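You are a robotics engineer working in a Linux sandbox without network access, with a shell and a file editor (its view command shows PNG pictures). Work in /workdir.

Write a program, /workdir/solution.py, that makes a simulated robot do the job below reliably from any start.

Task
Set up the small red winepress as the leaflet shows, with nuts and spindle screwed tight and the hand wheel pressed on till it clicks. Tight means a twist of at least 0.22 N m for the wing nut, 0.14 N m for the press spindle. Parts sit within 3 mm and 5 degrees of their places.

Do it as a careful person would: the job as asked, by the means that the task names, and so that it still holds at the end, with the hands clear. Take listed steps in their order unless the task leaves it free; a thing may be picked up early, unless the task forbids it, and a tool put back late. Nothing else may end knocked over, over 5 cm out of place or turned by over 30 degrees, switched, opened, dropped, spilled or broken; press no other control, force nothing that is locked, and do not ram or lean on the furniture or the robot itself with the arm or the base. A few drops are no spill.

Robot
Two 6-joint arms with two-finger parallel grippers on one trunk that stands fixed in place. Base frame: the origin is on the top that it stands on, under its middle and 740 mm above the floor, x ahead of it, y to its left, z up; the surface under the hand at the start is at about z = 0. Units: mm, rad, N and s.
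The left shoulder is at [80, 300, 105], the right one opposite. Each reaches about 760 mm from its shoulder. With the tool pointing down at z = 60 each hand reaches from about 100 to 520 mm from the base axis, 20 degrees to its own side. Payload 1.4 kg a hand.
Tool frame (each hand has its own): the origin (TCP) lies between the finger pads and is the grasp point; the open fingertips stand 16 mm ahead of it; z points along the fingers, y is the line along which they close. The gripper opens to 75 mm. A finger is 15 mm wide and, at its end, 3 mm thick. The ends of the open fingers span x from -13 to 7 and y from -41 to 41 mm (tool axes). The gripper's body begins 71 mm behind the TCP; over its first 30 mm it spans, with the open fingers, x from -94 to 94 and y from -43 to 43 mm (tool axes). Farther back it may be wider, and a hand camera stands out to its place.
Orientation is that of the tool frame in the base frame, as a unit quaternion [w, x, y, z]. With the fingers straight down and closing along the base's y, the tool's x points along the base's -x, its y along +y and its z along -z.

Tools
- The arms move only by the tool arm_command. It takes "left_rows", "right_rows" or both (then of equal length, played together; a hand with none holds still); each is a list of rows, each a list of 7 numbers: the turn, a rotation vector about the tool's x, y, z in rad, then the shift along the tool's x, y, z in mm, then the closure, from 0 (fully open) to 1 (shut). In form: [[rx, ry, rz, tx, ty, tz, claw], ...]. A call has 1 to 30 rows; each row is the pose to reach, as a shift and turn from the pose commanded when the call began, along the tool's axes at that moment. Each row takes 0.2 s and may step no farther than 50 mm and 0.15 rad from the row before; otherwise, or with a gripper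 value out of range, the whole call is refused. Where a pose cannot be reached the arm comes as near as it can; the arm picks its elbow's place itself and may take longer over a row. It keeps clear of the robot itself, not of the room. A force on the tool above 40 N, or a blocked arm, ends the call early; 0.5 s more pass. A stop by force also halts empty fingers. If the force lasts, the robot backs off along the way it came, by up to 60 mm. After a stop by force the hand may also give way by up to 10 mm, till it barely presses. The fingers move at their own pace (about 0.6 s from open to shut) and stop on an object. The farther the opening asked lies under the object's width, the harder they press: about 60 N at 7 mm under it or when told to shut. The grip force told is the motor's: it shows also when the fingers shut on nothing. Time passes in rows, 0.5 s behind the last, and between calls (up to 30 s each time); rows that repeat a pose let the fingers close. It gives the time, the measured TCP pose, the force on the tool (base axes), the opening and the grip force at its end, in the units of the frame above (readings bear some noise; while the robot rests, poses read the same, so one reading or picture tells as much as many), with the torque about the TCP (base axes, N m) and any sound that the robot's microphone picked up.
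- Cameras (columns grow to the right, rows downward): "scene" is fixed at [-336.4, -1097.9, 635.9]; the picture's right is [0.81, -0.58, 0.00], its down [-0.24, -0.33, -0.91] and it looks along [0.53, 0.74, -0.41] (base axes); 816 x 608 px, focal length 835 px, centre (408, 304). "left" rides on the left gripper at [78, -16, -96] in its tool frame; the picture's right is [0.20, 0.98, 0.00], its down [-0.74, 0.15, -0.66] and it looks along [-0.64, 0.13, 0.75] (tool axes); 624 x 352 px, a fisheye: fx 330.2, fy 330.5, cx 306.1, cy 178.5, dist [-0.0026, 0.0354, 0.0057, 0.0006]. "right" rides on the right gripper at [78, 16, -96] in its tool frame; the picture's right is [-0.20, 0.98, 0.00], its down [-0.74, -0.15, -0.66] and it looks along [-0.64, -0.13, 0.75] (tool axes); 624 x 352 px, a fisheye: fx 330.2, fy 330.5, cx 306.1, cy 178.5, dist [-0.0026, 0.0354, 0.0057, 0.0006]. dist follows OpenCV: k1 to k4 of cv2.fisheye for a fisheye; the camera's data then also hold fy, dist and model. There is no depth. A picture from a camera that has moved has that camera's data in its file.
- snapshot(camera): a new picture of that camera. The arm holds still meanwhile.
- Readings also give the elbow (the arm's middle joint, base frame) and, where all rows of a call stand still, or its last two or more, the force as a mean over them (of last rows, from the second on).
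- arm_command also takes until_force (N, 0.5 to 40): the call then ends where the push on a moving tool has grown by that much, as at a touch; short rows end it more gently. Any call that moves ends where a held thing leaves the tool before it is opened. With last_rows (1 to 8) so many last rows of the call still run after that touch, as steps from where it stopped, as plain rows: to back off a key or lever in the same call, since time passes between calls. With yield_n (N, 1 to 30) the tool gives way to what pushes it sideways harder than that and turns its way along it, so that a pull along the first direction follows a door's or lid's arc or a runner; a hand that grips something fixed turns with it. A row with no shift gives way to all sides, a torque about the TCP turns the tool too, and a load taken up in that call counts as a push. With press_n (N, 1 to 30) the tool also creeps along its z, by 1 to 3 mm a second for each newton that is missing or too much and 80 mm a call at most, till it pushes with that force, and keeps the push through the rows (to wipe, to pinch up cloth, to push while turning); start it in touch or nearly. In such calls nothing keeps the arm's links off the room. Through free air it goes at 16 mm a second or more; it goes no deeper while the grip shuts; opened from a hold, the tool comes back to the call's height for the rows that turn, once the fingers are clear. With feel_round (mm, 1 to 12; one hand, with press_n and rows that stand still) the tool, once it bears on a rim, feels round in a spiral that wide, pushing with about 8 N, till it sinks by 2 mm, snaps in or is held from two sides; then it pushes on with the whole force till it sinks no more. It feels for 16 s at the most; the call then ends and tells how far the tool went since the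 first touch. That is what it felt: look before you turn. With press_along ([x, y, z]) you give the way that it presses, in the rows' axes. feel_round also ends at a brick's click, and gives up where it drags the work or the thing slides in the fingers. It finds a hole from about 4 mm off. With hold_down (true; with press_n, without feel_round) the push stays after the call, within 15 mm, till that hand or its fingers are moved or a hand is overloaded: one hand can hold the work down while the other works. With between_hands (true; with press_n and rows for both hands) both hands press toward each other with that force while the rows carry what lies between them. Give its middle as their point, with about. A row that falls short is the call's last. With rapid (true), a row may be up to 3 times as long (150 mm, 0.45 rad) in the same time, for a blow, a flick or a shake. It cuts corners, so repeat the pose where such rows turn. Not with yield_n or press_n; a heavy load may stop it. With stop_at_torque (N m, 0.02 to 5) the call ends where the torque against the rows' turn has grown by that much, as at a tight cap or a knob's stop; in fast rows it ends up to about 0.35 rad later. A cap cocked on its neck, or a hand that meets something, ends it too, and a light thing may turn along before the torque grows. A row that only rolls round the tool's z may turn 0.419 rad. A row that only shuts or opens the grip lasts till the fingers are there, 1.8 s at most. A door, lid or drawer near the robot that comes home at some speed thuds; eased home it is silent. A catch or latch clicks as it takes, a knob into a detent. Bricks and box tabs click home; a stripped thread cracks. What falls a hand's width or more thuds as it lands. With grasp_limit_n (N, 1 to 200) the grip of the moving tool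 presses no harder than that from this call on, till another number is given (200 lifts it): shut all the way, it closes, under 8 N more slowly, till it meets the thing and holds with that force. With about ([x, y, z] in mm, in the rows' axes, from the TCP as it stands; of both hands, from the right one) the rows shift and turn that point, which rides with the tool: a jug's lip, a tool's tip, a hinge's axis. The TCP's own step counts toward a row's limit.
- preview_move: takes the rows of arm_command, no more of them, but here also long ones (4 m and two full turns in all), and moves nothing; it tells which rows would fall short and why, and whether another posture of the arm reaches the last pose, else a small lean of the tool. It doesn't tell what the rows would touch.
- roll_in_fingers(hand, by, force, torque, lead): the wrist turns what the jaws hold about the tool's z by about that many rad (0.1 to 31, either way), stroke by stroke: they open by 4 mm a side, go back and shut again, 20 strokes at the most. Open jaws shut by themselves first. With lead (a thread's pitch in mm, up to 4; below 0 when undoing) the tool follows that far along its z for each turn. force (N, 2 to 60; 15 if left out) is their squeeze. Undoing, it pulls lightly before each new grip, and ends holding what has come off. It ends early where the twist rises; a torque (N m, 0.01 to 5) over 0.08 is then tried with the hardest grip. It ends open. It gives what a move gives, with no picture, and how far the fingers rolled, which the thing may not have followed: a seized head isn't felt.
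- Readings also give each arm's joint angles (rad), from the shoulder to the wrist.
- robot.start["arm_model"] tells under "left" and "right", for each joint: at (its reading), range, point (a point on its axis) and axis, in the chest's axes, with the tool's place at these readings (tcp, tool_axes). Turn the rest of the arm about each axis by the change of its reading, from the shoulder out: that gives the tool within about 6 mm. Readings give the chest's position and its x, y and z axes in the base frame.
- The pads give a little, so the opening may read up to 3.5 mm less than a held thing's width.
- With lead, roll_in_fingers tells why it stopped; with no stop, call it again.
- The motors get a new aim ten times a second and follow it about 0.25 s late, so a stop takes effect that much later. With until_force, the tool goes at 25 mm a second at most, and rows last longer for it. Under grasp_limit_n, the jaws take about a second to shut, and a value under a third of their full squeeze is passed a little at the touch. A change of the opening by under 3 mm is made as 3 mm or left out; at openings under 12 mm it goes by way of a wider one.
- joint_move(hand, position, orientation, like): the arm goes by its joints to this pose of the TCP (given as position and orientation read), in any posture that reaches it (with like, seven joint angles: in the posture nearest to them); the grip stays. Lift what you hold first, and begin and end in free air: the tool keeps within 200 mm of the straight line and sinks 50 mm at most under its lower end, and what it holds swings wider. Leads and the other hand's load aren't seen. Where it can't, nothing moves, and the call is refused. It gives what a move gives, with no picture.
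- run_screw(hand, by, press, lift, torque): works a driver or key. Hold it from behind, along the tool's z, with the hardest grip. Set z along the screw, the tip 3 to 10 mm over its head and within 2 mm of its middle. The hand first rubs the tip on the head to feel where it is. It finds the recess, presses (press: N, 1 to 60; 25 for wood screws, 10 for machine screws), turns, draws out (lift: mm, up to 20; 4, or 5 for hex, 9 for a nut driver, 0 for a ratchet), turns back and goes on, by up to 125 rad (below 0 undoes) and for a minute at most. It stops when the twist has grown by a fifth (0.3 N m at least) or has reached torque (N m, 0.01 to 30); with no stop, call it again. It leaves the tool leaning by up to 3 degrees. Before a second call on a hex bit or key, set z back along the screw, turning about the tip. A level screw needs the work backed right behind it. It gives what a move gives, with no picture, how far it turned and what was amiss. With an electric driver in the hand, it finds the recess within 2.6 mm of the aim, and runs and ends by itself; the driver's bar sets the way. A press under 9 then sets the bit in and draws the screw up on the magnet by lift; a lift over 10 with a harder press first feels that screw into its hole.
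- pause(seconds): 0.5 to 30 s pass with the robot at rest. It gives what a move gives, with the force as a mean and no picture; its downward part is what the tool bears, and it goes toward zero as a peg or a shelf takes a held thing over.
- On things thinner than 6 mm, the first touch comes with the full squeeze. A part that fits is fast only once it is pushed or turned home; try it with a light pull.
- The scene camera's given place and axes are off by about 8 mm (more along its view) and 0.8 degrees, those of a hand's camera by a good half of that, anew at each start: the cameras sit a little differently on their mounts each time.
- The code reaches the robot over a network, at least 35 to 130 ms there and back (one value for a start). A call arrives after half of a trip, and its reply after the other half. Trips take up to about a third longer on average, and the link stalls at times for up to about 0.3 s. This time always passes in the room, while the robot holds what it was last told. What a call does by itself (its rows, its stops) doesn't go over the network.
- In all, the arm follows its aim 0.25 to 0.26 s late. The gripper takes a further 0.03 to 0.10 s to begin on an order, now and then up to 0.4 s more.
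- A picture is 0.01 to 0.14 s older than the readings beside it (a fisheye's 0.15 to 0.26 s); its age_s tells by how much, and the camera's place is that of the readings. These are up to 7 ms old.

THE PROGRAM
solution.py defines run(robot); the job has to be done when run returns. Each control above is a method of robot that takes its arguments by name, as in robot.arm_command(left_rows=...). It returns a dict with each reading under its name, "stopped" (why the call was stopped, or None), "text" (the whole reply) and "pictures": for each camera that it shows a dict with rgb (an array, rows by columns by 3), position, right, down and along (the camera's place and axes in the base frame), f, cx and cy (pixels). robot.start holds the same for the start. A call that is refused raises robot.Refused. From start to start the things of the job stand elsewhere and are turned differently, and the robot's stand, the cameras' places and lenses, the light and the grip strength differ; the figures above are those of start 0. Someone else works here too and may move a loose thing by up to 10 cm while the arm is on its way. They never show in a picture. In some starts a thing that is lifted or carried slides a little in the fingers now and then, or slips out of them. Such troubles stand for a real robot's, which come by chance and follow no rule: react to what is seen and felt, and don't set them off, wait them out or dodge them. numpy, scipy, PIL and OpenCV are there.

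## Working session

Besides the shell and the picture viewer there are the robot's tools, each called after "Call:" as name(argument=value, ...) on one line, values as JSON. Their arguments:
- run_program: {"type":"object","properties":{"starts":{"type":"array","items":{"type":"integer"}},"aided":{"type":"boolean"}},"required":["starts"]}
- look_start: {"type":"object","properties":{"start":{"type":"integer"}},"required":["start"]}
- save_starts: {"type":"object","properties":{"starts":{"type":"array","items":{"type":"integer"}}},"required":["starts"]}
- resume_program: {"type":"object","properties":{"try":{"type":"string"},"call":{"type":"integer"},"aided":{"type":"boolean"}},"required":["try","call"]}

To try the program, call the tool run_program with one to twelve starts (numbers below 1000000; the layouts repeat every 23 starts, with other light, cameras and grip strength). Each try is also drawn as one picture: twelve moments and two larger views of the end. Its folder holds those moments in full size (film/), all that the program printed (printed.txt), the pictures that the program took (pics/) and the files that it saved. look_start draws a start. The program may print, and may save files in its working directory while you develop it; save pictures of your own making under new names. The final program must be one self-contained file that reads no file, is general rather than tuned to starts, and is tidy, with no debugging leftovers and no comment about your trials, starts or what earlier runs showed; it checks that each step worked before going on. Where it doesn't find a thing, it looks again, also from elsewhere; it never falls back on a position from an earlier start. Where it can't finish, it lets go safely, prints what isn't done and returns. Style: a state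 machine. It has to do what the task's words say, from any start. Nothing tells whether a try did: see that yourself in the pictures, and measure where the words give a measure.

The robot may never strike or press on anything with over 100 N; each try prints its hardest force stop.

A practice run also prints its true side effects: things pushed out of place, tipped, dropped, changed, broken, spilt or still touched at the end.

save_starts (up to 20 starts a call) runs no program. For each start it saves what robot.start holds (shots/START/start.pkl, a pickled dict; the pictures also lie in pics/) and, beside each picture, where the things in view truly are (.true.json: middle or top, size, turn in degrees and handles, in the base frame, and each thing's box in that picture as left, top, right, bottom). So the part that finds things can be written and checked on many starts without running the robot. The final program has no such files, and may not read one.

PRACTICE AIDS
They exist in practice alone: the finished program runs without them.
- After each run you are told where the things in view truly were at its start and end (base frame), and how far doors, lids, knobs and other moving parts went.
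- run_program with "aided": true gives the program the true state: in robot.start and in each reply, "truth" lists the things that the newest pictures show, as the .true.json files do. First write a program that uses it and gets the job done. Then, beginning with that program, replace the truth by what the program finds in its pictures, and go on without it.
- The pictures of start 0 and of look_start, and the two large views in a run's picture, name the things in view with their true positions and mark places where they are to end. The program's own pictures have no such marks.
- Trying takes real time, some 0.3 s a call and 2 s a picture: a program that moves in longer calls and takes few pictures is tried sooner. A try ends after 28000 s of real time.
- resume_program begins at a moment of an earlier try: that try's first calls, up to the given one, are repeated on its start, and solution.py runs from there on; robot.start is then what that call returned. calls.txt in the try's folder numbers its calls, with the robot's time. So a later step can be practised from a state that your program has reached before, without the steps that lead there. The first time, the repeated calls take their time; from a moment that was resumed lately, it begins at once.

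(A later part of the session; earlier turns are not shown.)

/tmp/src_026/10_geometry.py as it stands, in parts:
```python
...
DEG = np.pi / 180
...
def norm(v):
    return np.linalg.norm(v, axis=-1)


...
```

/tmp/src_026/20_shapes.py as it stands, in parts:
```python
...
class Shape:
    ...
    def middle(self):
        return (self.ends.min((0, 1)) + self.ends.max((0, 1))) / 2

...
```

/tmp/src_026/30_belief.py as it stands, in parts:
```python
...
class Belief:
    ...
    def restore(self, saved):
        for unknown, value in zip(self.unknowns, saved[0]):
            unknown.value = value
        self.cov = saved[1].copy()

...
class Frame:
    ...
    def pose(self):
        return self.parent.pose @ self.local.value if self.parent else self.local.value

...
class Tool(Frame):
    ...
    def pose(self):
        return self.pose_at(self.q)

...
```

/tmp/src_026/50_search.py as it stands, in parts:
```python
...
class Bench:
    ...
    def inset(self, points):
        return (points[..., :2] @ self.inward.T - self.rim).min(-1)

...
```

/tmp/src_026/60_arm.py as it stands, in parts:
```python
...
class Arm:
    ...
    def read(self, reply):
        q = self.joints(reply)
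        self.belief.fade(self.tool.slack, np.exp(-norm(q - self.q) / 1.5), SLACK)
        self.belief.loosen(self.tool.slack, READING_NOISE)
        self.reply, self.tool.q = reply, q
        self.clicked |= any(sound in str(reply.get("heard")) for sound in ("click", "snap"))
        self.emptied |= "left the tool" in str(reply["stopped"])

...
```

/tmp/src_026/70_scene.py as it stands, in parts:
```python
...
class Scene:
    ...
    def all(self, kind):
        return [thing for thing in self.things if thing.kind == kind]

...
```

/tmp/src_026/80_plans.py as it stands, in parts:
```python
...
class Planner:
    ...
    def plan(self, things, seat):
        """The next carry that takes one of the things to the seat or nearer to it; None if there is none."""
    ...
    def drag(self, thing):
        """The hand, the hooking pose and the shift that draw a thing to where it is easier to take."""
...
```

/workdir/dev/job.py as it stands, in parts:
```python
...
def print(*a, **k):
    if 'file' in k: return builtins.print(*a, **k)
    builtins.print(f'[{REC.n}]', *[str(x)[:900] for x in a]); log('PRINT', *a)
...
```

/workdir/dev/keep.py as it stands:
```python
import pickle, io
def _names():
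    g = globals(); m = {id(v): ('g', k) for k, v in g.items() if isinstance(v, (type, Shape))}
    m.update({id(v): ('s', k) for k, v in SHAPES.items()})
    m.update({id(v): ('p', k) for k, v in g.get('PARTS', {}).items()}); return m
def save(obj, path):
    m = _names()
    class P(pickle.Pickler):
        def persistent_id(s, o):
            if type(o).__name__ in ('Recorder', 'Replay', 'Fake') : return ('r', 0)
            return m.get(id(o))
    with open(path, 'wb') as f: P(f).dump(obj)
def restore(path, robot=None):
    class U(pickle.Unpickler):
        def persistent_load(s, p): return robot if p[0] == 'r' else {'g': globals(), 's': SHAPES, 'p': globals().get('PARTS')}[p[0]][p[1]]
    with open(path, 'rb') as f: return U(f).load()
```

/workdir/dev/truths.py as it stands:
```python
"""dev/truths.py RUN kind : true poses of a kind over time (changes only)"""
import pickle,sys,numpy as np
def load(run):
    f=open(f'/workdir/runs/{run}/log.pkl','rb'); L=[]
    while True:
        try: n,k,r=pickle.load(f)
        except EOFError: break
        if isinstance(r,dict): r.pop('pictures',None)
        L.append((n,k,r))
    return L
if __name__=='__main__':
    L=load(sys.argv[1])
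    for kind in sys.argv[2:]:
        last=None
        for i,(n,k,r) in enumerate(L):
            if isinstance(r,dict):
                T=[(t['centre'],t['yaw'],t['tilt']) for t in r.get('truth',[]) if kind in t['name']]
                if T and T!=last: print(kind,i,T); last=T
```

```bash
cd /workdir; export OMP_NUM_THREADS=1 OPENBLAS_NUM_THREADS=1; cat > dev/m1.py <<'E'
# peak memory / time of plan and drag at a checkpoint: m1.py RUN ck kind
exec(open('/workdir/dev/load.py').read())
import tracemalloc, resource
job=restore(f'/workdir/runs/{sys.argv[1]}/ck/{int(sys.argv[2]):04d}.pkl')[0]; sc=job.scene; kind=sys.argv[3]
print('rss', resource.getrusage(0).ru_maxrss/1e3)
th=[t for t in sc.all(kind) if not t.seated and t.known][0]
print(th.middle, th.pose[:3,:3], [(t.kind, t.middle.round()) for t in sc.things if t.known and norm(t.middle-th.middle)<200], 'inset', sc.bench.inset(th.middle))
for f in (lambda: job.planner.plan([th], job.todo[kind][0]), lambda: job.planner.drag(th)):
    tracemalloc.start(); t0=time.time(); r=f(); print(r if not isinstance(r,Plan) else (r.cost,r.hand.arm.hand,r.hold.width,r.hold.pitch/DEG,r.spot), time.time()-t0, tracemalloc.get_traced_memory()[1]/1e6); tracemalloc.stop()
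print('rss', resource.getrusage(0).ru_maxrss/1e3)
E
timeout 250 python3 dev/m1.py 026_start120 319 nut;  timeout 250 python3 dev/m1.py 026_start118 792 spindle; free -m; cat /sys/fs/cgroup/memory.max /sys/fs/cgroup/memory.peak /sys/fs/cgroup/memory.events 2>/dev/null
```

```text
rss 122.056
[ 578.92 -471.81    8.34] [[-0.5   0.18 -0.84]
 [-0.79  0.29  0.54]
 [ 0.34  0.94  0.  ]] [('nut', array([ 579., -472.,    8.])), ('wheel', array([ 490., -385.,    7.])), ('block', array([ 392., -467.,   17.]))] inset 99.26243537071423
None 4.982821941375732 2.674064
(<__main__.Hand object at 0x7f555eb34550>, array([[   0.54,    0.8 ,    0.25,  606.98],
       [   0.84,   -0.54,   -0.08, -469.57],
       [   0.07,    0.25,   -0.97,   19.01],
       [   0.  ,    0.  ,    0.  ,    1.  ]]), array([-109.95,   -3.23,    0.  ])) 11.429595232009888 336.593907
rss 453.952
rss 122.172
[ 466.91 -194.69   11.53] [[ 1.   -0.    0.02]
 [ 0.02  0.12 -0.99]
 [ 0.    0.99  0.12]] [('spindle', array([ 467., -195.,   12.])), ('wheel', array([ 420., -135.,    7.])), ('plunger', array([ 298., -297.,   33.])), ('leaflet', array([ 559., -102.,  145.]))] inset 207.76341329160448
None 3.830085277557373 2.440832
None 14.886747121810913 339.682587
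rss 457.268
               total        used        free      shared  buff/cache   available
Mem:            3984         408        3373          13         458        3576
Swap:              0           0           0
```

```bash
cd /workdir; cat runs/026_start120/printed.txt | tail; ls runs/026_start120; cat src/60_arm.py; cat src/10_geometry.py | sed -n 60,163p
```

```text
[58] INSERT: dropped on purpose
[171] INSERT: dropped on purpose
[209] INSERT: dropped on purpose
calls.txt
cfg.json
ck
dev.txt
film
film.png
ld
log.pkl
ov
pics
printed.txt
solution.py
# ---------------------------------------------------------------------------
# Driving a soft arm with friction
# ---------------------------------------------------------------------------

FULL_OPENING = 75.0
STIFFNESS = np.array([80.0, 80.0, 80.0, 10.0, 10.0, 10.0]) * 1000
SLACK = np.array([0.12, 0.12, 0.15, 0.2, 0.2, 0.2]) * DEG
READING_NOISE = np.full(6, 0.03 * DEG)
MOUNTS = {1: motion([78, -16, -96, -0.599, -0.488, 1.304]), -1: motion([78, 16, -96, -0.516, -0.633, 1.690])}
SWINGS = lattice([1], *[(-1, 1)] * 5) * [1.0, 1.5, 1.5, 1.5, 1.5, 1.2] * DEG
USUAL_LEAD = np.r_[0.22, 0.3, 0.3, 0.4, 0.4, 0.3, 0, 0.1, 0.07, 0.1, 0.1, 0.1, np.zeros(12)] * DEG
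LEAD_SPREAD = np.repeat([0.12, 0.04, 0.15, 0.06], 6) * DEG
ORIGIN = np.zeros(3)


class Trouble(Exception):
    """Something didn't go as it should; the state machine decides what follows."""


def paced(path, speeds):
    """Rows along a joint path, at about the given mm a row for each leg, eased at both ends."""
    poses = forward(path, 0)
    steps = six_vector(inv(poses[:-1]) @ poses[1:])
    lengths = np.max([norm(steps[:, :3]), 330 * norm(steps[:, 3:]), 240 * np.abs(np.diff(path, axis=0)).max(1)], 0)
    times = np.r_[0, np.cumsum(lengths / speeds + 1e-6)]
    rows = int(times[-1]) + 4
    rates = np.minimum(1, np.minimum(np.arange(1, rows + 1) / 2, np.arange(rows, 0, -1) ** 1.5 / 8))
    at = times[-1] * np.cumsum(rates) / rates.sum()
    return np.stack([np.interp(at, times, joint) for joint in path.T], 1)


def within_limits(q, margin):
    """The nearest posture that the joints allow. Where the elbow can't stretch enough, its neighbours make up for it."""
    lack = np.maximum(0, JOINT_LOW[2] + margin - q[..., 2:3])
    return np.clip(q + lack * [0, -0.49, 1, -0.51, 0, 0], JOINT_LOW + margin, JOINT_HIGH - margin)


def give(frames, point):
    """How far each joint's aim has to lie beyond the joint for a point of the tool to press down with 1 N."""
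    return -jacobian(frames, apply(frames[-1], point))[..., 2] / STIFFNESS


class Friction:
    """Learns how far each joint's aim has to lead the joint: friction, sag and the load's weight."""

    def __init__(self):
        self.belief = Belief()
        self.model = self.belief.add(USUAL_LEAD, LEAD_SPREAD)
        self.weight, self.load_at = self.belief.add(np.zeros(1), [0.0]), ORIGIN

    def terms(self, q, direction):
        load = gravity_torque(q)
        factors = np.stack([direction, direction * np.abs(load), np.ones_like(q), load], -2)
        lift = -give(links(q, 0), self.load_at)
        return np.concatenate([factors[..., k, None, :] * np.eye(6) for k in range(4)] + [lift[..., None]], -1)

    def lead(self, q, direction):
        return self.terms(q, direction + 0 * q) @ np.r_[self.model.value, self.weight.value]

    def learn(self, q, direction, lead, spread):
        weight = np.diag(np.ones(6) / spread ** 2)
        surprise = np.clip(lead - self.lead(q, direction), -5 * spread, 5 * spread)
        self.belief.loosen(self.model, np.repeat([0.01, 0, 0.04, 0], 6) * DEG)
        self.belief.update([[(self.terms(q, direction), weight, weight @ surprise)]])

    def forget(self):
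        self.belief.reset(self.model, USUAL_LEAD, LEAD_SPREAD)

    def expect_load(self, weight, point=ORIGIN):
        self.belief.reset(self.weight, np.array([weight]), [0.2 * weight])
        self.load_at = point


class Arm:
    def __init__(self, robot, belief, hand):
        self.robot, self.belief, self.hand = robot, belief, hand
        self.side = 1 if hand == "left" else -1
        base = Frame(belief, None, belief.add(np.eye(4), [8, 8, 8, 0.03, 0.03, 0.03]))
        flex, flex_spread = np.array([[0, 0.7, 0.95, 7, 13, 13], [0.1, 0.4, 0.4, 2, 3, 4]]) / 1000
        errors = belief.add(np.r_[np.zeros(6), flex], np.r_[np.full(6, 0.035), flex_spread])
        self.tool = Tool(base, self.side, errors, belief.add(np.zeros(6), SLACK), self.joints(robot.start))
        self.eye = Frame(belief, self.tool, belief.add(MOUNTS[self.side], [3, 3, 5, 0.006, 0.006, 0.006]))
        self.friction, self.wood = Friction(), np.zeros(3)
        self.reply, self.held, self.claw = robot.start, None, 0.0
        self.clicked = self.emptied = False
        self.forget_aim()

    q = property(lambda self: self.tool.q)
    pose = property(lambda self: self.tool.pose)
    opening = property(lambda self: self.reply[self.hand + "_opening"])
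    twist = property(lambda self: self.reply[self.hand + "_ft_torque"][2])
    base = property(lambda self: np.array([60.0, 300.0 * self.side, 0.0]))

    def balls(self):
        """Balls (x, y, z, radius) that cover the arm as it stands; the last three cover its hand."""
        frames = self.tool.frames(self.q)
        return np.concatenate([np.c_[apply(frames[link], balls[:, :3]), balls[:, 3]] for link, balls in ARM_BALLS.items()])

    def joints(self, reply):
        q = np.array(reply[self.hand + "_joint angles"], float)[[0, 1, 3, 4, 5, 6]]
        return (q - [0, 0, 0, 0, np.pi / 2, 0]) * [-self.side, 1, 1, 1, -self.side, -self.side]

    def read(self, reply):
        q = self.joints(reply)
        self.belief.fade(self.tool.slack, np.exp(-norm(q - self.q) / 1.5), SLACK)
        self.belief.loosen(self.tool.slack, READING_NOISE)
        self.reply, self.tool.q = reply, q
        self.clicked |= any(sound in str(reply.get("heard")) for sound in ("click", "snap"))
        self.emptied |= "left the tool" in str(reply["stopped"])

    def forget_aim(self):
        """Rows count from the commanded pose; after a stop that is only known roughly."""
        self.aim, self.aim_known, self.direction = self.q, False, np.zeros(6)

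    def fix_aim(self):
        """In free air, a joint move makes the commanded pose known again."""
        if self.aim_known:
            return
        aim = within_limits(self.aim, 0.02)
        pose = forward(aim, self.side)
        x, y, z, w = Rotation.from_matrix(pose[:3, :3]).as_quat().tolist()
        try:
            self.read(self.robot.joint_move(hand=self.hand, position=pose[:3, 3].tolist(), orientation=[w, x, y, z]))
            self.aim, self.aim_known = aim, True
        except self.robot.Refused:
            pass

    def send(self, aims, **options):
        """Plays joint aims as rows, split where a step or a call would be too long."""
        aims = np.r_[[self.aim], within_limits(aims, 0.005)]
        poses = forward(aims, self.side)
        steps = six_vector(inv(poses[:-1]) @ poses[1:])
        parts = np.maximum(norm(steps[:, :3]) / 46, norm(steps[:, 3:]) / 0.14).astype(int) + 1
        aims = np.concatenate([np.linspace(a, b, n + 1)[1:] for a, b, n in zip(aims, aims[1:], parts)])
        for chunk in np.array_split(aims, -(-len(aims) // 30)):
            steps = six_vector(inv(forward(self.aim, self.side)) @ forward(chunk, self.side))
            rows = np.c_[steps[:, 3:], steps[:, :3], np.full(len(steps), self.claw)].tolist()
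            try:
                reply = self.robot.arm_command(**{self.hand + "_rows": rows}, **options)
            except self.robot.Refused as refusal:
                raise Trouble(f"a move of the {self.hand} arm was refused: {refusal}")
            self.read(reply)
            self.aim = chunk[-1]
            if reply["stopped"] or any("out of reach" in key for key in reply):
                self.forget_aim()
                raise Trouble(f"the {self.hand} arm stopped short: {reply['stopped'] or 'out of reach'}")

    def lead_for(self, rows):
        """The aims that take the joints along the rows against their friction."""
        directions, last = [], self.q
        for q in rows:
            self.direction = np.clip(self.direction + (q - last) / (0.08 * DEG), -1, 1)
            directions.append(self.direction)
            last = q
        return rows + self.friction.lead(rows, np.array(directions))

    def bear(self, rows, point, forces, swings=0.0):
        """Follows rows while a point of the tool presses down with the given forces.

        Meanwhile all joints swing to and fro, which keeps them from sticking and rocks the tool about that point.
        """
        frames = self.tool.frames(rows[-1])
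        swing = SWINGS[norm(SWINGS @ jacobian(frames, apply(frames[-1], point))[:, :3]).argmin()]
        beats = swings * (-1) ** (np.arange(len(rows)) // 2)
        self.direction = np.zeros(6)
        bends = forces[:, None] * give(self.tool.frames(rows), point)
        self.send(rows + self.friction.lead(rows, self.direction) + bends + np.outer(beats, swing))

    def arrive(self, q, leeway, spread):
        """Learns from the lag at the end of a move in free air, unless the tool is more than `leeway` off."""
        if norm((self.tool.pose_at(within_limits(q, 0.01)) - self.pose)[:3, 3]) > leeway + 9 * (not self.aim_known):
            self.friction.forget()
            raise Trouble(f"the {self.hand} arm is held back")
        self.friction.learn(self.q, self.direction, self.aim - self.q, spread)

    def settle(self, q, point, swing):
        """In free air, a swing that dies down leaves the joints nearer to their aims than a plain move does."""
        self.bear(np.tile(q, (18, 1)), point, np.zeros(18), np.r_[np.linspace(swing, 0.2, 17), 0])
        self.arrive(q, 10, 0.17 * DEG)

    def follow(self, path, speed=32, free=True):
        """Runs along a joint path, through free air or in touch with something."""
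        rows = paced(np.r_[[self.q], path], speed)
        self.send(self.lead_for(np.r_[rows, rows[-1:]]))
        if free:
            self.arrive(rows[-1], 17, np.where(np.abs(self.direction) > 0.99, 0.25, 0.7) * DEG)

    def straight(self, pose, start=None):
        """The joint path on which the tool goes straight to a pose."""
        return self.tool.joints_for(between(self.pose if start is None else start, pose, np.linspace(0, 1, 13)[1:]))

    def relax(self):
        """Takes the strain off the joints, so that the tool stays where it is and pushes nothing."""
        self.direction = np.zeros(6)
        self.send(np.linspace(self.aim, self.q + self.friction.lead(self.q, self.direction), 3)[1:])

    def grip(self, opening, force=200):
        self.claw = float(np.clip(1 - opening / FULL_OPENING, 0, 1))
        self.send(np.tile(self.aim, (2, 1)), grasp_limit_n=force)

    def snapshot(self, eye=None):
        data = self.robot.snapshot(camera=self.hand)["pictures"][self.hand]
        return Picture(data, eye or self.eye, self.opening, self.wood)
    points = np.asarray(points)
    origin = T[..., None, :3, 3] if points.ndim > 1 else T[..., :3, 3]
    return points @ np.swapaxes(T[..., :3, :3], -1, -2) + origin


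def adjoint(T):
    """Carries a small motion (a six-vector) from T's frame into its parent's."""
    R = T[:3, :3]
    return np.block([[R, np.cross(T[:3, 3], R.T).T], [np.zeros((3, 3)), R]])


def about(point, T):
    """The motion T, carried out about a point."""
    return shift(*point) @ T @ shift(*-np.asarray(point, float))


def between(A, B, part):
    """Poses on the straight way from A to B."""
    return A @ motion(np.multiply.outer(part, six_vector(inv(A) @ B)))


def heading(v):
    return np.arctan2(v[..., 1], v[..., 0])


def angle_between(a, b):
    return np.arccos(np.clip((unit(a) * unit(b)).sum(-1), -1, 1))


def wrap(angle, period=2 * np.pi):
    return (angle + period / 2) % period - period / 2


def lattice(*axes):
    return np.stack(np.meshgrid(*axes, indexing="ij"), -1).reshape(-1, len(axes))


def span(reach, step):
    n = int(round(reach / step))
    return np.arange(-n, n + 1) * float(step)


# ---------------------------------------------------------------------------
# Kinematics. `side` is +1 for the left arm and -1 for the right one.
# ---------------------------------------------------------------------------

JOINT_AXIS = (2, 1, 1, 1, 0, 2)
JOINT_LOW = np.array([-2.5, -1.535, 0.36, -1.535, -1.45, -2.059])
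JOINT_HIGH = np.array([2.5, 2.059, 3.054, 1.535, 1.45, 2.059])
TCP_OFFSET = np.array([44.0, 0.0, 166.3])
LINK_MASSES = ((1, (0, 0, 132), 1.4), (2, (-55, 0, 125), 1.0), (3, (0, 0, 50), 0.45),
               (4, (0, 0, 0), 0.4), (5, (10, 0, 70), 0.8))


def links(q, side):
    """The frames of the six joints and of the tool."""
    q = np.asarray(q, float)
    steps = ((60, 300 * side, 0), (20, 0, 105), (0, 0, 264), (-60, 0, 245), (0, 0, 74), (0, 0, 0))
    frames, T = [], np.eye(4)
    for j, step in enumerate(steps):
        T = T @ shift(*step) @ turn(JOINT_AXIS[j], q[..., j])
        frames.append(T)
    return frames + [T @ shift(*TCP_OFFSET)]


def forward(q, side):
    return links(q, side)[-1]


def inverse(T, side):
    """Joint angles for a tool pose; out of reach, they break the elbow's limit."""
    R = T[..., :3, :3]
    wrist = T[..., :3, 3] - R @ TCP_OFFSET - [60, 300 * side, 105]
    q1 = heading(wrist)
    A = turn(2, -q1)[..., :3, :3] @ R
    q5 = -np.arcsin(np.clip(A[..., 1, 2], -1, 1))
    q6 = np.arctan2(A[..., 1, 0], A[..., 1, 1])
    pitch = np.arctan2(A[..., 0, 2], A[..., 2, 2])
    r = norm(wrist[..., :2]) - 20 - 74 * np.sin(pitch)
    z = wrist[..., 2] - 74 * np.cos(pitch)
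    upper, fore = 264.0, np.hypot(245, 60)
    bend = np.arccos(np.clip((r * r + z * z - upper ** 2 - fore ** 2) / (2 * upper * fore), -1, 1))
    q2 = np.arctan2(r, z) - np.arctan2(fore * np.sin(bend), upper + fore * np.cos(bend))
    q3 = bend + np.arctan2(60, 245)
    return np.stack([q1, q2, q3, wrap(pitch - q2 - q3), q5, q6], -1)


def joint_room(q):
    return np.minimum(q - JOINT_LOW, JOINT_HIGH - q).min(-1)


def jacobian(frames, point):
    """Rows per joint: the speed of a point on the tool, and the rate of turning."""
    axes = np.stack([frames[j][..., :3, JOINT_AXIS[j]] for j in range(6)], -2)
    levers = np.stack([point - frames[j][..., :3, 3] for j in range(6)], -2)
    return np.concatenate([np.cross(axes, levers), axes], -1)


def gravity_torque(q):
    frames, torque = links(q, 0), np.zeros(np.shape(q))
    for link, centre, mass in LINK_MASSES:
        rise = jacobian(frames, apply(frames[link], centre))[..., :link + 1, 2]
        torque[..., :link + 1] -= 9.81e-3 * mass * rise
    return torque
```

```bash
cd /workdir; export OMP_NUM_THREADS=1 OPENBLAS_NUM_THREADS=1; cat dev/d2.py | head -30; grep -h "left the tool\|slipped out" runs/0{1,2}*/dev.txt | grep PRINT | wc -l; for f in runs/0{1,2}*/dev.txt; do awk -v f=$f '/ plan /{k=$3} /PRINT.*(left the tool|slipped out)/{print f, $1, k}' $f; done | sed 's/runs.//; s/.dev.txt//' | column -c 200
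```

```text
import sys,glob,os,re,numpy as np; sys.path.insert(0,'/workdir/dev')
from truths import load
np.set_printoptions(precision=0,suppress=True)
for run in sys.argv[1:]:
    d='/workdir/runs/'+run
    if not os.path.exists(d+'/dev.txt'): continue
    txt=open(d+'/dev.txt').read(); lines=txt.split('\n')
    ev=[int(m.group(1)) for m in re.finditer(r'\[(\d+)\] PRINT (?:STOPPED.*left the|.*dropped on purpose)',txt)]
    if not ev: continue
    L=load(run)
    for n in ev:
        num=lambda l:int(l[1:l.index(']')])
        st=[l for l in lines if re.match(r'\[\d+\] (INSERT|FETCH|SET_DOWN|TIGHTEN) ',l) and num(l)<=n][-1]
        kind=st.split()[2]
        r=L[n][2]; hand='left' if 'left_rows' in L[n][1] else 'right'
        g=[i for i in range(n,0,-1) if L[i][1].get('grasp_limit_n') is not None][0]
        after=[[t['centre']+[t['tilt']] for t in L[i][2].get('truth') or [] if kind in t['name'].split()[-1]] for i in range(n,min(n+25,len(L))) if isinstance(L[i][2],dict)]
        after=[a for a in after if a][-1:] 
        if after and kind=='stave': after=[[a for a in after[0] if a[3]>5]]
        print(run,n,kind,st.split()[1],'grasp call',g,'t since',round(r['t']-L[g][2]['t'],1),'from',np.array(L[g][2][hand+'_position']),'at',np.array(r[hand+'_position']),(r['stopped'] or '')[:20],len(L[n][1][hand+'_rows']),after)
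34bash: column: command not found
```

```bash
cd /workdir; cat dev/lab.py; python3 dev/lab.py 026_start116 026_start119 | cut -c1-230
```

```text
import sys,re
for run in sys.argv[1:]:
    print('==',run)
    on=False; last=None; n=0
    for l in open(f'runs/{run}/dev.txt'):
        l=l.rstrip()
        m=re.match(r'\[(\d+)\]\s+(.*)',l)
        if not m: continue
        c,s=m.groups()
        if s.startswith('PRINT'):
            if 'dropped on' in s: on=True; print(f'[{c}] DROP'); n=0; continue
            print(f'  [{c}]',s[6:110]); 
            if 'GAVE UP' in s: on=False
        elif s.startswith('ADVANCE'): 
            if on: print(f'  [{c}] ok')
            on=False
        elif on:
            n+=1 if s.startswith(('leads','plan','accepted')) else 0
            if s.startswith('leads'):
                if n>9: continue
                s=re.sub(r' cpu \d+','',s); s=s.replace('.0','').replace('leads ','L ').replace('. ',' ').replace('.]',']'); s=re.sub(r'\s+',' ',s)
                p=s.split('|'); print(f'  [{c}]','|'.join(p[:2])[:130])
            elif s.startswith('accepted'): print(f'  [{c}]',re.sub(r'\s+',' ',s)[:90])
            elif s.startswith('plan'): print(f'  [{c}]',re.sub(r'seat \(.*\)','',s))
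            elif s.startswith('took'): print(f'  [{c}]',s[:40])
== 026_start116
[57] DROP
  [72] L beaker pics 4 true [([149, 109, 20], 0)] | flat q0.96 [134 108 20] t0 
  [81] L beaker pics 5 true [([149, 109, 20], 0)] | flat q0.96 [134 108 20] t0
  [81] accepted beaker [133.96 107.98 20. ] z axis [0. 0. 1.]
  [81] plan beaker left cost 0.8 w 53 pitch 0 spot False  pinch z 28 to tilt False
  [91] took True left open 52.7 w 53 pitch 0 gr
[92] DROP
  [105] L beaker pics 4 true [([165, 118, 20], 0)] | flat q0.98 [149 117 20] t0
  [112] L beaker pics 5 true [([165, 118, 20], 0)] | flat q10 [149 117 20] t0
  [112] accepted beaker [149.35 116.52 20. ] z axis [0. 0. 1.]
  [112] plan beaker left cost 0.8 w 53 pitch 0 spot False  pinch z 28 to tilt False
  [128] L beaker pics 4 true [([112, 91, 20], 0)] | free q16 [95 90 21] t1
  [136] L beaker pics 5 true [([112, 91, 20], 0)] | free q13 [95 90 21] t1
  [136] accepted beaker [95.17 89.99 21.21] z axis [0.01 0.01 1. ]
  [136] plan beaker left cost 0.9 w 53 pitch 0 spot False  pinch z 28 to tilt False
  [147] took True left open 52.7 w 53 pitch 0 gr
  [157] ok
[171] DROP
  [184] L ring pics 4 true [([487, 492, 11], 0)] | flat q15 [479 486 11] t0
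  [193] L ring pics 5 true [([487, 492, 11], 0)] | flat q10 [479 487 11] t0
  [193] accepted ring [479.11 486.66 11. ] z axis [0. 0. 1.]
  [193] plan ring left cost 2.1 w 18.6 pitch 15 spot False  pinch z 15 to tilt False
  [207] took True left open 18.4 w 18.6 pitch 15
  [244] ok
[257] DROP
  [270] L parcel pics 4 true [([392, 51, 18], 0)] | free q0.91 [376 46 16] t1 
  [279] L parcel pics 5 true [([392, 51, 18], 0)] | free q0.95 [376 46 16] t1 
  [279] accepted parcel [375.71 46.15 16.46] z axis [ 0.02 -0.01 1. ]
  [279] plan parcel left cost 2.3 w 58 pitch 20 spot False  pinch z 23 to tilt False
  [292] took True left open 57.1 w 58 pitch 20 g
[293] DROP
  [306] L parcel pics 4 true [([406, 29, 18], 0)] | free q0.96 [390 23 17] t0 
  [313] L parcel pics 5 true [([406, 29, 18], 0)] | free q0.99 [390 23 17] t180
  [313] accepted parcel [389.86 23.35 16.62] z axis [-0. -0. 1.]
  [313] plan parcel left cost 2.5 w 58 pitch 20 spot False  pinch z 23 to tilt False
  [327] took True left open 57.5 w 58 pitch 20 g
  [340] ok
[354] DROP
  [366] L stave pics 4 true [([280, 329, 13], 90)] | free q0.89 [268 325 13] t90 
  [374] L stave pics 5 true [([280, 329, 13], 90)] | free q0.88 [269 327 14] t90 
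  [374] accepted stave [268.53 327.16 13.53] z axis [0.08 1. 0.01]
  [374] plan stave left cost 2.3 w 26 pitch 90 spot True  pinch z 45 to tilt 90
  [384] took True left open 25.2 w 26 pitch 90 g
  [403] L stave pics 4 true [([170, 630, 6], 90)] | flat q0.73 [163 631 6] t90 
  [412] L stave pics 5 true [([170, 630, 6], 90)] | flat q0.75 [162 631 6] t90 
  [412] accepted stave [162.37 630.84 6. ] z axis [0.98 0.18 0. ]
  [412] plan stave left cost 4.0 w 26 pitch 55 spot False  pinch z 78 to tilt False
  [422] took True left open 25.2 w 26 pitch 55 g
[423] DROP
  [435] L stave pics 4 true [([236, 557, 13], 90)] | free q0.57 [229 557 14] t90 
  [445] L stave pics 5 true [([236, 557, 13], 90)] | free q0.64 [229 556 14] t90 
  [445] accepted stave [229.06 556.47 13.57] z axis [0.95 0.31 0. ]
  [445] plan stave left cost 1.1 w 26 pitch 20 spot False  pinch z 78 to tilt False
  [457] took True left open 25.2 w 26 pitch 20 g
  [471] ok
[485] DROP
  [498] L stave pics 4 true [([393, 322, 50], 35)] | free q0.59 [381 318 51] t145 
  [506] L stave pics 5 true [([393, 322, 50], 35)] | free q0.57 [383 318 49] t35
  [506] accepted stave [382.6 317.96 49.21] z axis [-0.56 -0.1 0.82]
  [506] plan stave left cost 2.9 w 12 pitch -25 spot True  pinch z 78 to tilt 0
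  [515] took False left open 27.2 w 12 pitch -25
  [526] L stave pics 4 true [([392, 324, 50], 36)] | free q0.66 [586 488 7] t75 
  [535] L stave pics 5 true [([392, 324, 50], 36)] | free q0.33 [595 496 11] t90
  [537] L stave pics 4 true [([392, 324, 50], 36)] | free q0.41 [194 291 9] t89 
  [593] L stave pics 18 true [([392, 324, 50], 36)] | flat q0.30 [358 736 6] t90 
  [601] L stave pics 5 true [([392, 324, 50], 36)] | free q0.31 [350 722 19] t90
  [612] plan stave left cost 1.2 w 26 pitch 25 spot False  pinch z 78 to tilt False
  [625] took True left open 25.2 w 26 pitch 25 g
[626] DROP
  [638] L stave pics 4 true [([327, 489, 32], 90), ([392, 324, 50], 36)] | free q0.97 [319 487 33] t90 
  [646] L stave pics 5 true [([327, 489, 32], 90), ([392, 324, 50], 36)] | free q0.99 [319 487 33] t90
  [646] accepted stave [319.43 487.32 32.91] z axis [-0.44 -0.9 0. ]
  [646] plan stave left cost 3.6 w 26 pitch 120 spot True  pinch z 45 to tilt 180
  [658] took True left open 25.2 w 26 pitch 120 
  [676] L stave pics 4 true [([177, 689, 45], 180), ([392, 324, 50], 36)] | free q0.37 [253 767 13] t78 
  [686] L stave pics 5 true [([177, 689, 45], 180), ([392, 324, 50], 36)] | free q0.25 [214 704 17] t90
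  [695] L stave pics 5 true [([177, 689, 45], 180), ([392, 324, 50], 36)] |
  [752] L stave pics 18 true [([177, 689, 45], 180), ([392, 324, 50], 36)] | flat q0.74 [172 689 45] t0 
  [761] L stave pics 5 true [([177, 689, 45], 180), ([392, 324, 50], 36)] | flat q0.58 [172 690 45] t0 
  [761] accepted stave [171.59 689.56 45. ] z axis [0. 0. 1.]
  [761] plan stave left cost 1.3 w 26 pitch 25 spot False  pinch z 78 to tilt False
  [775] took True left open 25.2 w 26 pitch 25 g
  [789] ok
[800] DROP
  [814] L stave pics 4 true [([512, 458, 6], 90), ([392, 324, 50], 36)] | flat q0.86 [504 453 6] t90 
  [821] L stave pics 5 true [([512, 458, 6], 90), ([392, 324, 50], 36)] | flat q0.86 [503 453 6] t90 
  [821] accepted stave [503.37 452.72 6. ] z axis [ 0.74 -0.68 0. ]
  [821] plan stave left cost 4.0 w 26 pitch -55 spot True  pinch z 45 to tilt 0
  [835] took True left open 24.8 w 26 pitch -55 
  [844] plan stave left cost 1.4 w 12 pitch 20 spot False  pinch z 78 to tilt False
  [857] took True left open 11.2 w 12 pitch 20 g
  [872] ok
[885] DROP
  [898] L stave pics 4 true [([391, 433, 6], 90), ([393, 324, 50], 36)] | flat q0.85 [382 429 6] t90 
  [907] L stave pics 5 true [([391, 433, 6], 90), ([393, 324, 50], 36)] | flat q0.96 [382 429 6] t90 
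  [907] accepted stave [382.2 429.2 6. ] z axis [0.26 0.97 0. ]
  [907] plan stave left cost 5.0 w 26 pitch 75 spot True  pinch z 78 to tilt 0
  [917] took True left open 25.2 w 26 pitch 75 g
  [925] plan stave left cost 1.8 w 12 pitch 25 spot False  pinch z 78 to tilt False
  [935] took True left open 11.2 w 12 pitch 25 g
  [950] ok
  [952] left []
  [952] calls 952 t 2515 real 3023 cpu 575
== 026_start119
[57] DROP
  [62] L beaker pics 0 true [([203, -226, 27], 0)] |
  [119] L beaker pics 18 true [([203, -226, 27], 0)] | free q0.79 [ 198 -234 27] t1 
  [120] L beaker pics 5 true [([203, -226, 27], 0)] | free q0.77 [ 199 -233 27] t2
  [120] accepted beaker [ 198.59 -232.94 27.07] z axis [-0.01 -0.04 1. ]
  [120] plan beaker left cost 1.8 w 53 pitch 30 spot False  pinch z 28 to tilt False
  [131] took True left open 52.7 w 53 pitch 30 g
[132] DROP
  [138] L beaker pics 0 true [([204, -218, 27], 0)] |
  [194] L beaker pics 18 true [([204, -218, 27], 0)] | free q0.76 [ 199 -225 27] t0 
  [201] L beaker pics 5 true [([204, -218, 27], 0)] | free q0.85 [ 200 -226 27] t1
  [201] accepted beaker [ 200.15 -225.57 26.81] z axis [-0.01 0.01 1. ]
  [201] plan beaker left cost 1.7 w 53 pitch 25 spot False  pinch z 28 to tilt False
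  [216] took True left open 51.3 w 53 pitch 25 g
  [227] ok
[241] DROP
  [254] L ring pics 4 true [([436, 74, 20], 8)] | free q0.90 [438 64 21] t8
  [263] L ring pics 5 true [([436, 74, 20], 8)] | free q0.92 [437 64 20] t8
  [263] accepted ring [437.35 63.76 20.44] z axis [0.14 0. 0.99]
  [263] plan ring right cost 2.4 w 18.6 pitch 25 spot False  pinch z 15 to tilt False
  [277] took True right open 18.4 w 18.6 pitch 2
  [287] ok
[299] DROP
  [313] L parcel pics 4 true [([518, -351, 18], 0)] | free q14 [ 512 -364 17] t1 
  [322] L parcel pics 5 true [([518, -351, 18], 0)] | free q0.98 [ 512 -364 16] t1
  [322] accepted parcel [ 512.23 -363.81 16.45] z axis [ 0.01 -0. 1. ]
  [322] plan parcel right cost 2.7 w 58 pitch 25 spot False  pinch z 23 to tilt False
  [334] took True right open 57.5 w 58 pitch 25 
[335] DROP
  [348] L parcel pics 4 true [([503, -383, 29], 90)] | flat q0.79 [ 498 -396 29] t90 
  [356] L parcel pics 5 true [([503, -383, 29], 90)] | flat q0.79 [ 498 -396 29] t90 
  [356] accepted parcel [ 497.93 -396.22 28.95] z axis [0.78 0.62 0. ]
  [356] plan parcel right cost 5.5 w 58 pitch -35 spot False  pinch z 23 to tilt False
  [366] took True right open 57.6 w 58 pitch -35
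  [387] ok
[398] DROP
  [412] L stave pics 4 true [([340, 20, 6], 90)] | flat q0.80 [339 11 6] t90
  [419] L stave pics 5 true [([340, 20, 6], 90)] | flat q0.82 [339 11 6] t90 
  [419] accepted stave [338.98 10.65 6. ] z axis [ 0.97 -0.25 0. ]
  [419] plan stave right cost 1.3 w 26 pitch 35 spot False  pinch z 78 to tilt False
  [428] FETCH: the right arm is held back
  [430] plan stave left cost 1.4 w 12 pitch 25 spot False  pinch z 78 to tilt False
  [441] took True left open 11.1 w 12 pitch 25 g
[442] DROP
  [456] L stave pics 4 true [([492, 219, 6], 90)] | flat q0.96 [495 208 6] t90
  [465] L stave pics 5 true [([492, 219, 6], 90)] | flat q0.86 [495 208 6] t90 
  [465] accepted stave [495.08 208. 6. ] z axis [ 0.92 -0.39 0. ]
  [465] plan stave left cost 1.7 w 26 pitch -80 spot True  pinch z 45 to tilt 90
  [475] took True left open 24.8 w 26 pitch -80 
  [494] L stave pics 4 true [([128, 110, 6], 90)] | flat q0.73 [128 105 6] t90
  [502] L stave pics 5 true [([128, 110, 6], 90)] | flat q0.77 [130 104 6] t90
  [502] accepted stave [129.88 104.21 6. ] z axis [-0.98 0.18 0. ]
  [502] plan stave right cost 4.4 w 26 pitch 65 spot False  pinch z 78 to tilt False
  [514] took True right open 25.0 w 26 pitch 65 
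  [525] ok
[537] DROP
  [550] L stave pics 4 true [] | free q0.79 [289 245 41] t90 
  [558] L stave pics 5 true [] | free q0.83 [289 245 41] t90 
  [558] accepted stave [288.93 245.14 41.06] z axis [-0.9 -0.43 0. ]
  [558] plan stave left cost 2.5 w 12 pitch 35 spot False  pinch z 78 to tilt False
  [571] took True left open 11.1 w 12 pitch 35 g
[573] DROP
  [585] L stave pics 4 true [([181, 140, 6], 90)] | free q0.84 [184 133 7] t90 
  [593] L stave pics 5 true [([181, 140, 6], 90)] | flat q0.70 [183 133 6] t90 
  [593] accepted stave [182.82 133.14 6. ] z axis [ 0.97 -0.26 0. ]
  [593] plan stave right cost 9.0 w 26 pitch -55 spot True  pinch z 78 to tilt 0
  [605] took True right open 24.7 w 26 pitch -55
  [614] plan stave right cost 1.8 w 12 pitch 30 spot False  pinch z 78 to tilt False
  [624] took True right open 11.1 w 12 pitch 30 
  [637] ok
[651] DROP
  [664] L stave pics 4 true [([233, 277, 51], 6), ([381, 297, 13], 90)] | flat q0.69 [385 287 13] t90 
  [673] L stave pics 5 true [([233, 277, 51], 6), ([381, 297, 13], 90)] | flat q0.81 [385 287 13] t90
  [673] accepted stave [385.07 287.41 13. ] z axis [0.61 0.79 0. ]
  [673] plan stave left cost 1.1 w 12 pitch -95 spot True  pinch z 78 to tilt 90
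  [684] took True left open 11.1 w 12 pitch -95 
  [703] L stave pics 4 true [([233, 277, 51], 6), ([136, 89, 13], 90)] | flat q0.83 [137 82 13] t90 
  [712] L stave pics 5 true [([233, 277, 51], 6), ([136, 89, 13], 90)] | flat q0.84 [137 82 13] t90 
  [712] accepted stave [136.56 81.9 13. ] z axis [0.71 0.7 0. ]
  [712] plan stave left cost 2.6 w 12 pitch 70 spot False  pinch z 78 to tilt False
  [724] took True left open 11.1 w 12 pitch 70 g
  [738] ok
  [835] The stave seems to be out of reach.
[939] DROP
  [952] L stave pics 4 true [([229, 285, 51], 6), ([247, 251, 51], 0), ([226, 119, 6], 90), ([339, 197, 51], 6)] | flat q0.93 [227 112 6] 
  [960] L stave pics 5 true [([229, 285, 51], 6), ([247, 251, 51], 0), ([226, 119, 6], 90), ([339, 197, 51], 6)] | flat q0.94 [227 112 6] 
  [960] accepted stave [227.14 111.97 6. ] z axis [ 0.94 -0.33 0. ]
  [960] plan stave right cost 7.3 w 26 pitch -60 spot True  pinch z 78 to tilt 0
  [972] took True right open 24.8 w 26 pitch -60
  [981] plan stave right cost 1.6 w 12 pitch 30 spot False  pinch z 78 to tilt False
  [992] took True right open 11.1 w 12 pitch 30 
  [1004] ok
  [1006] left []
  [1006] calls 1006 t 2610 real 3119 cpu 561
```

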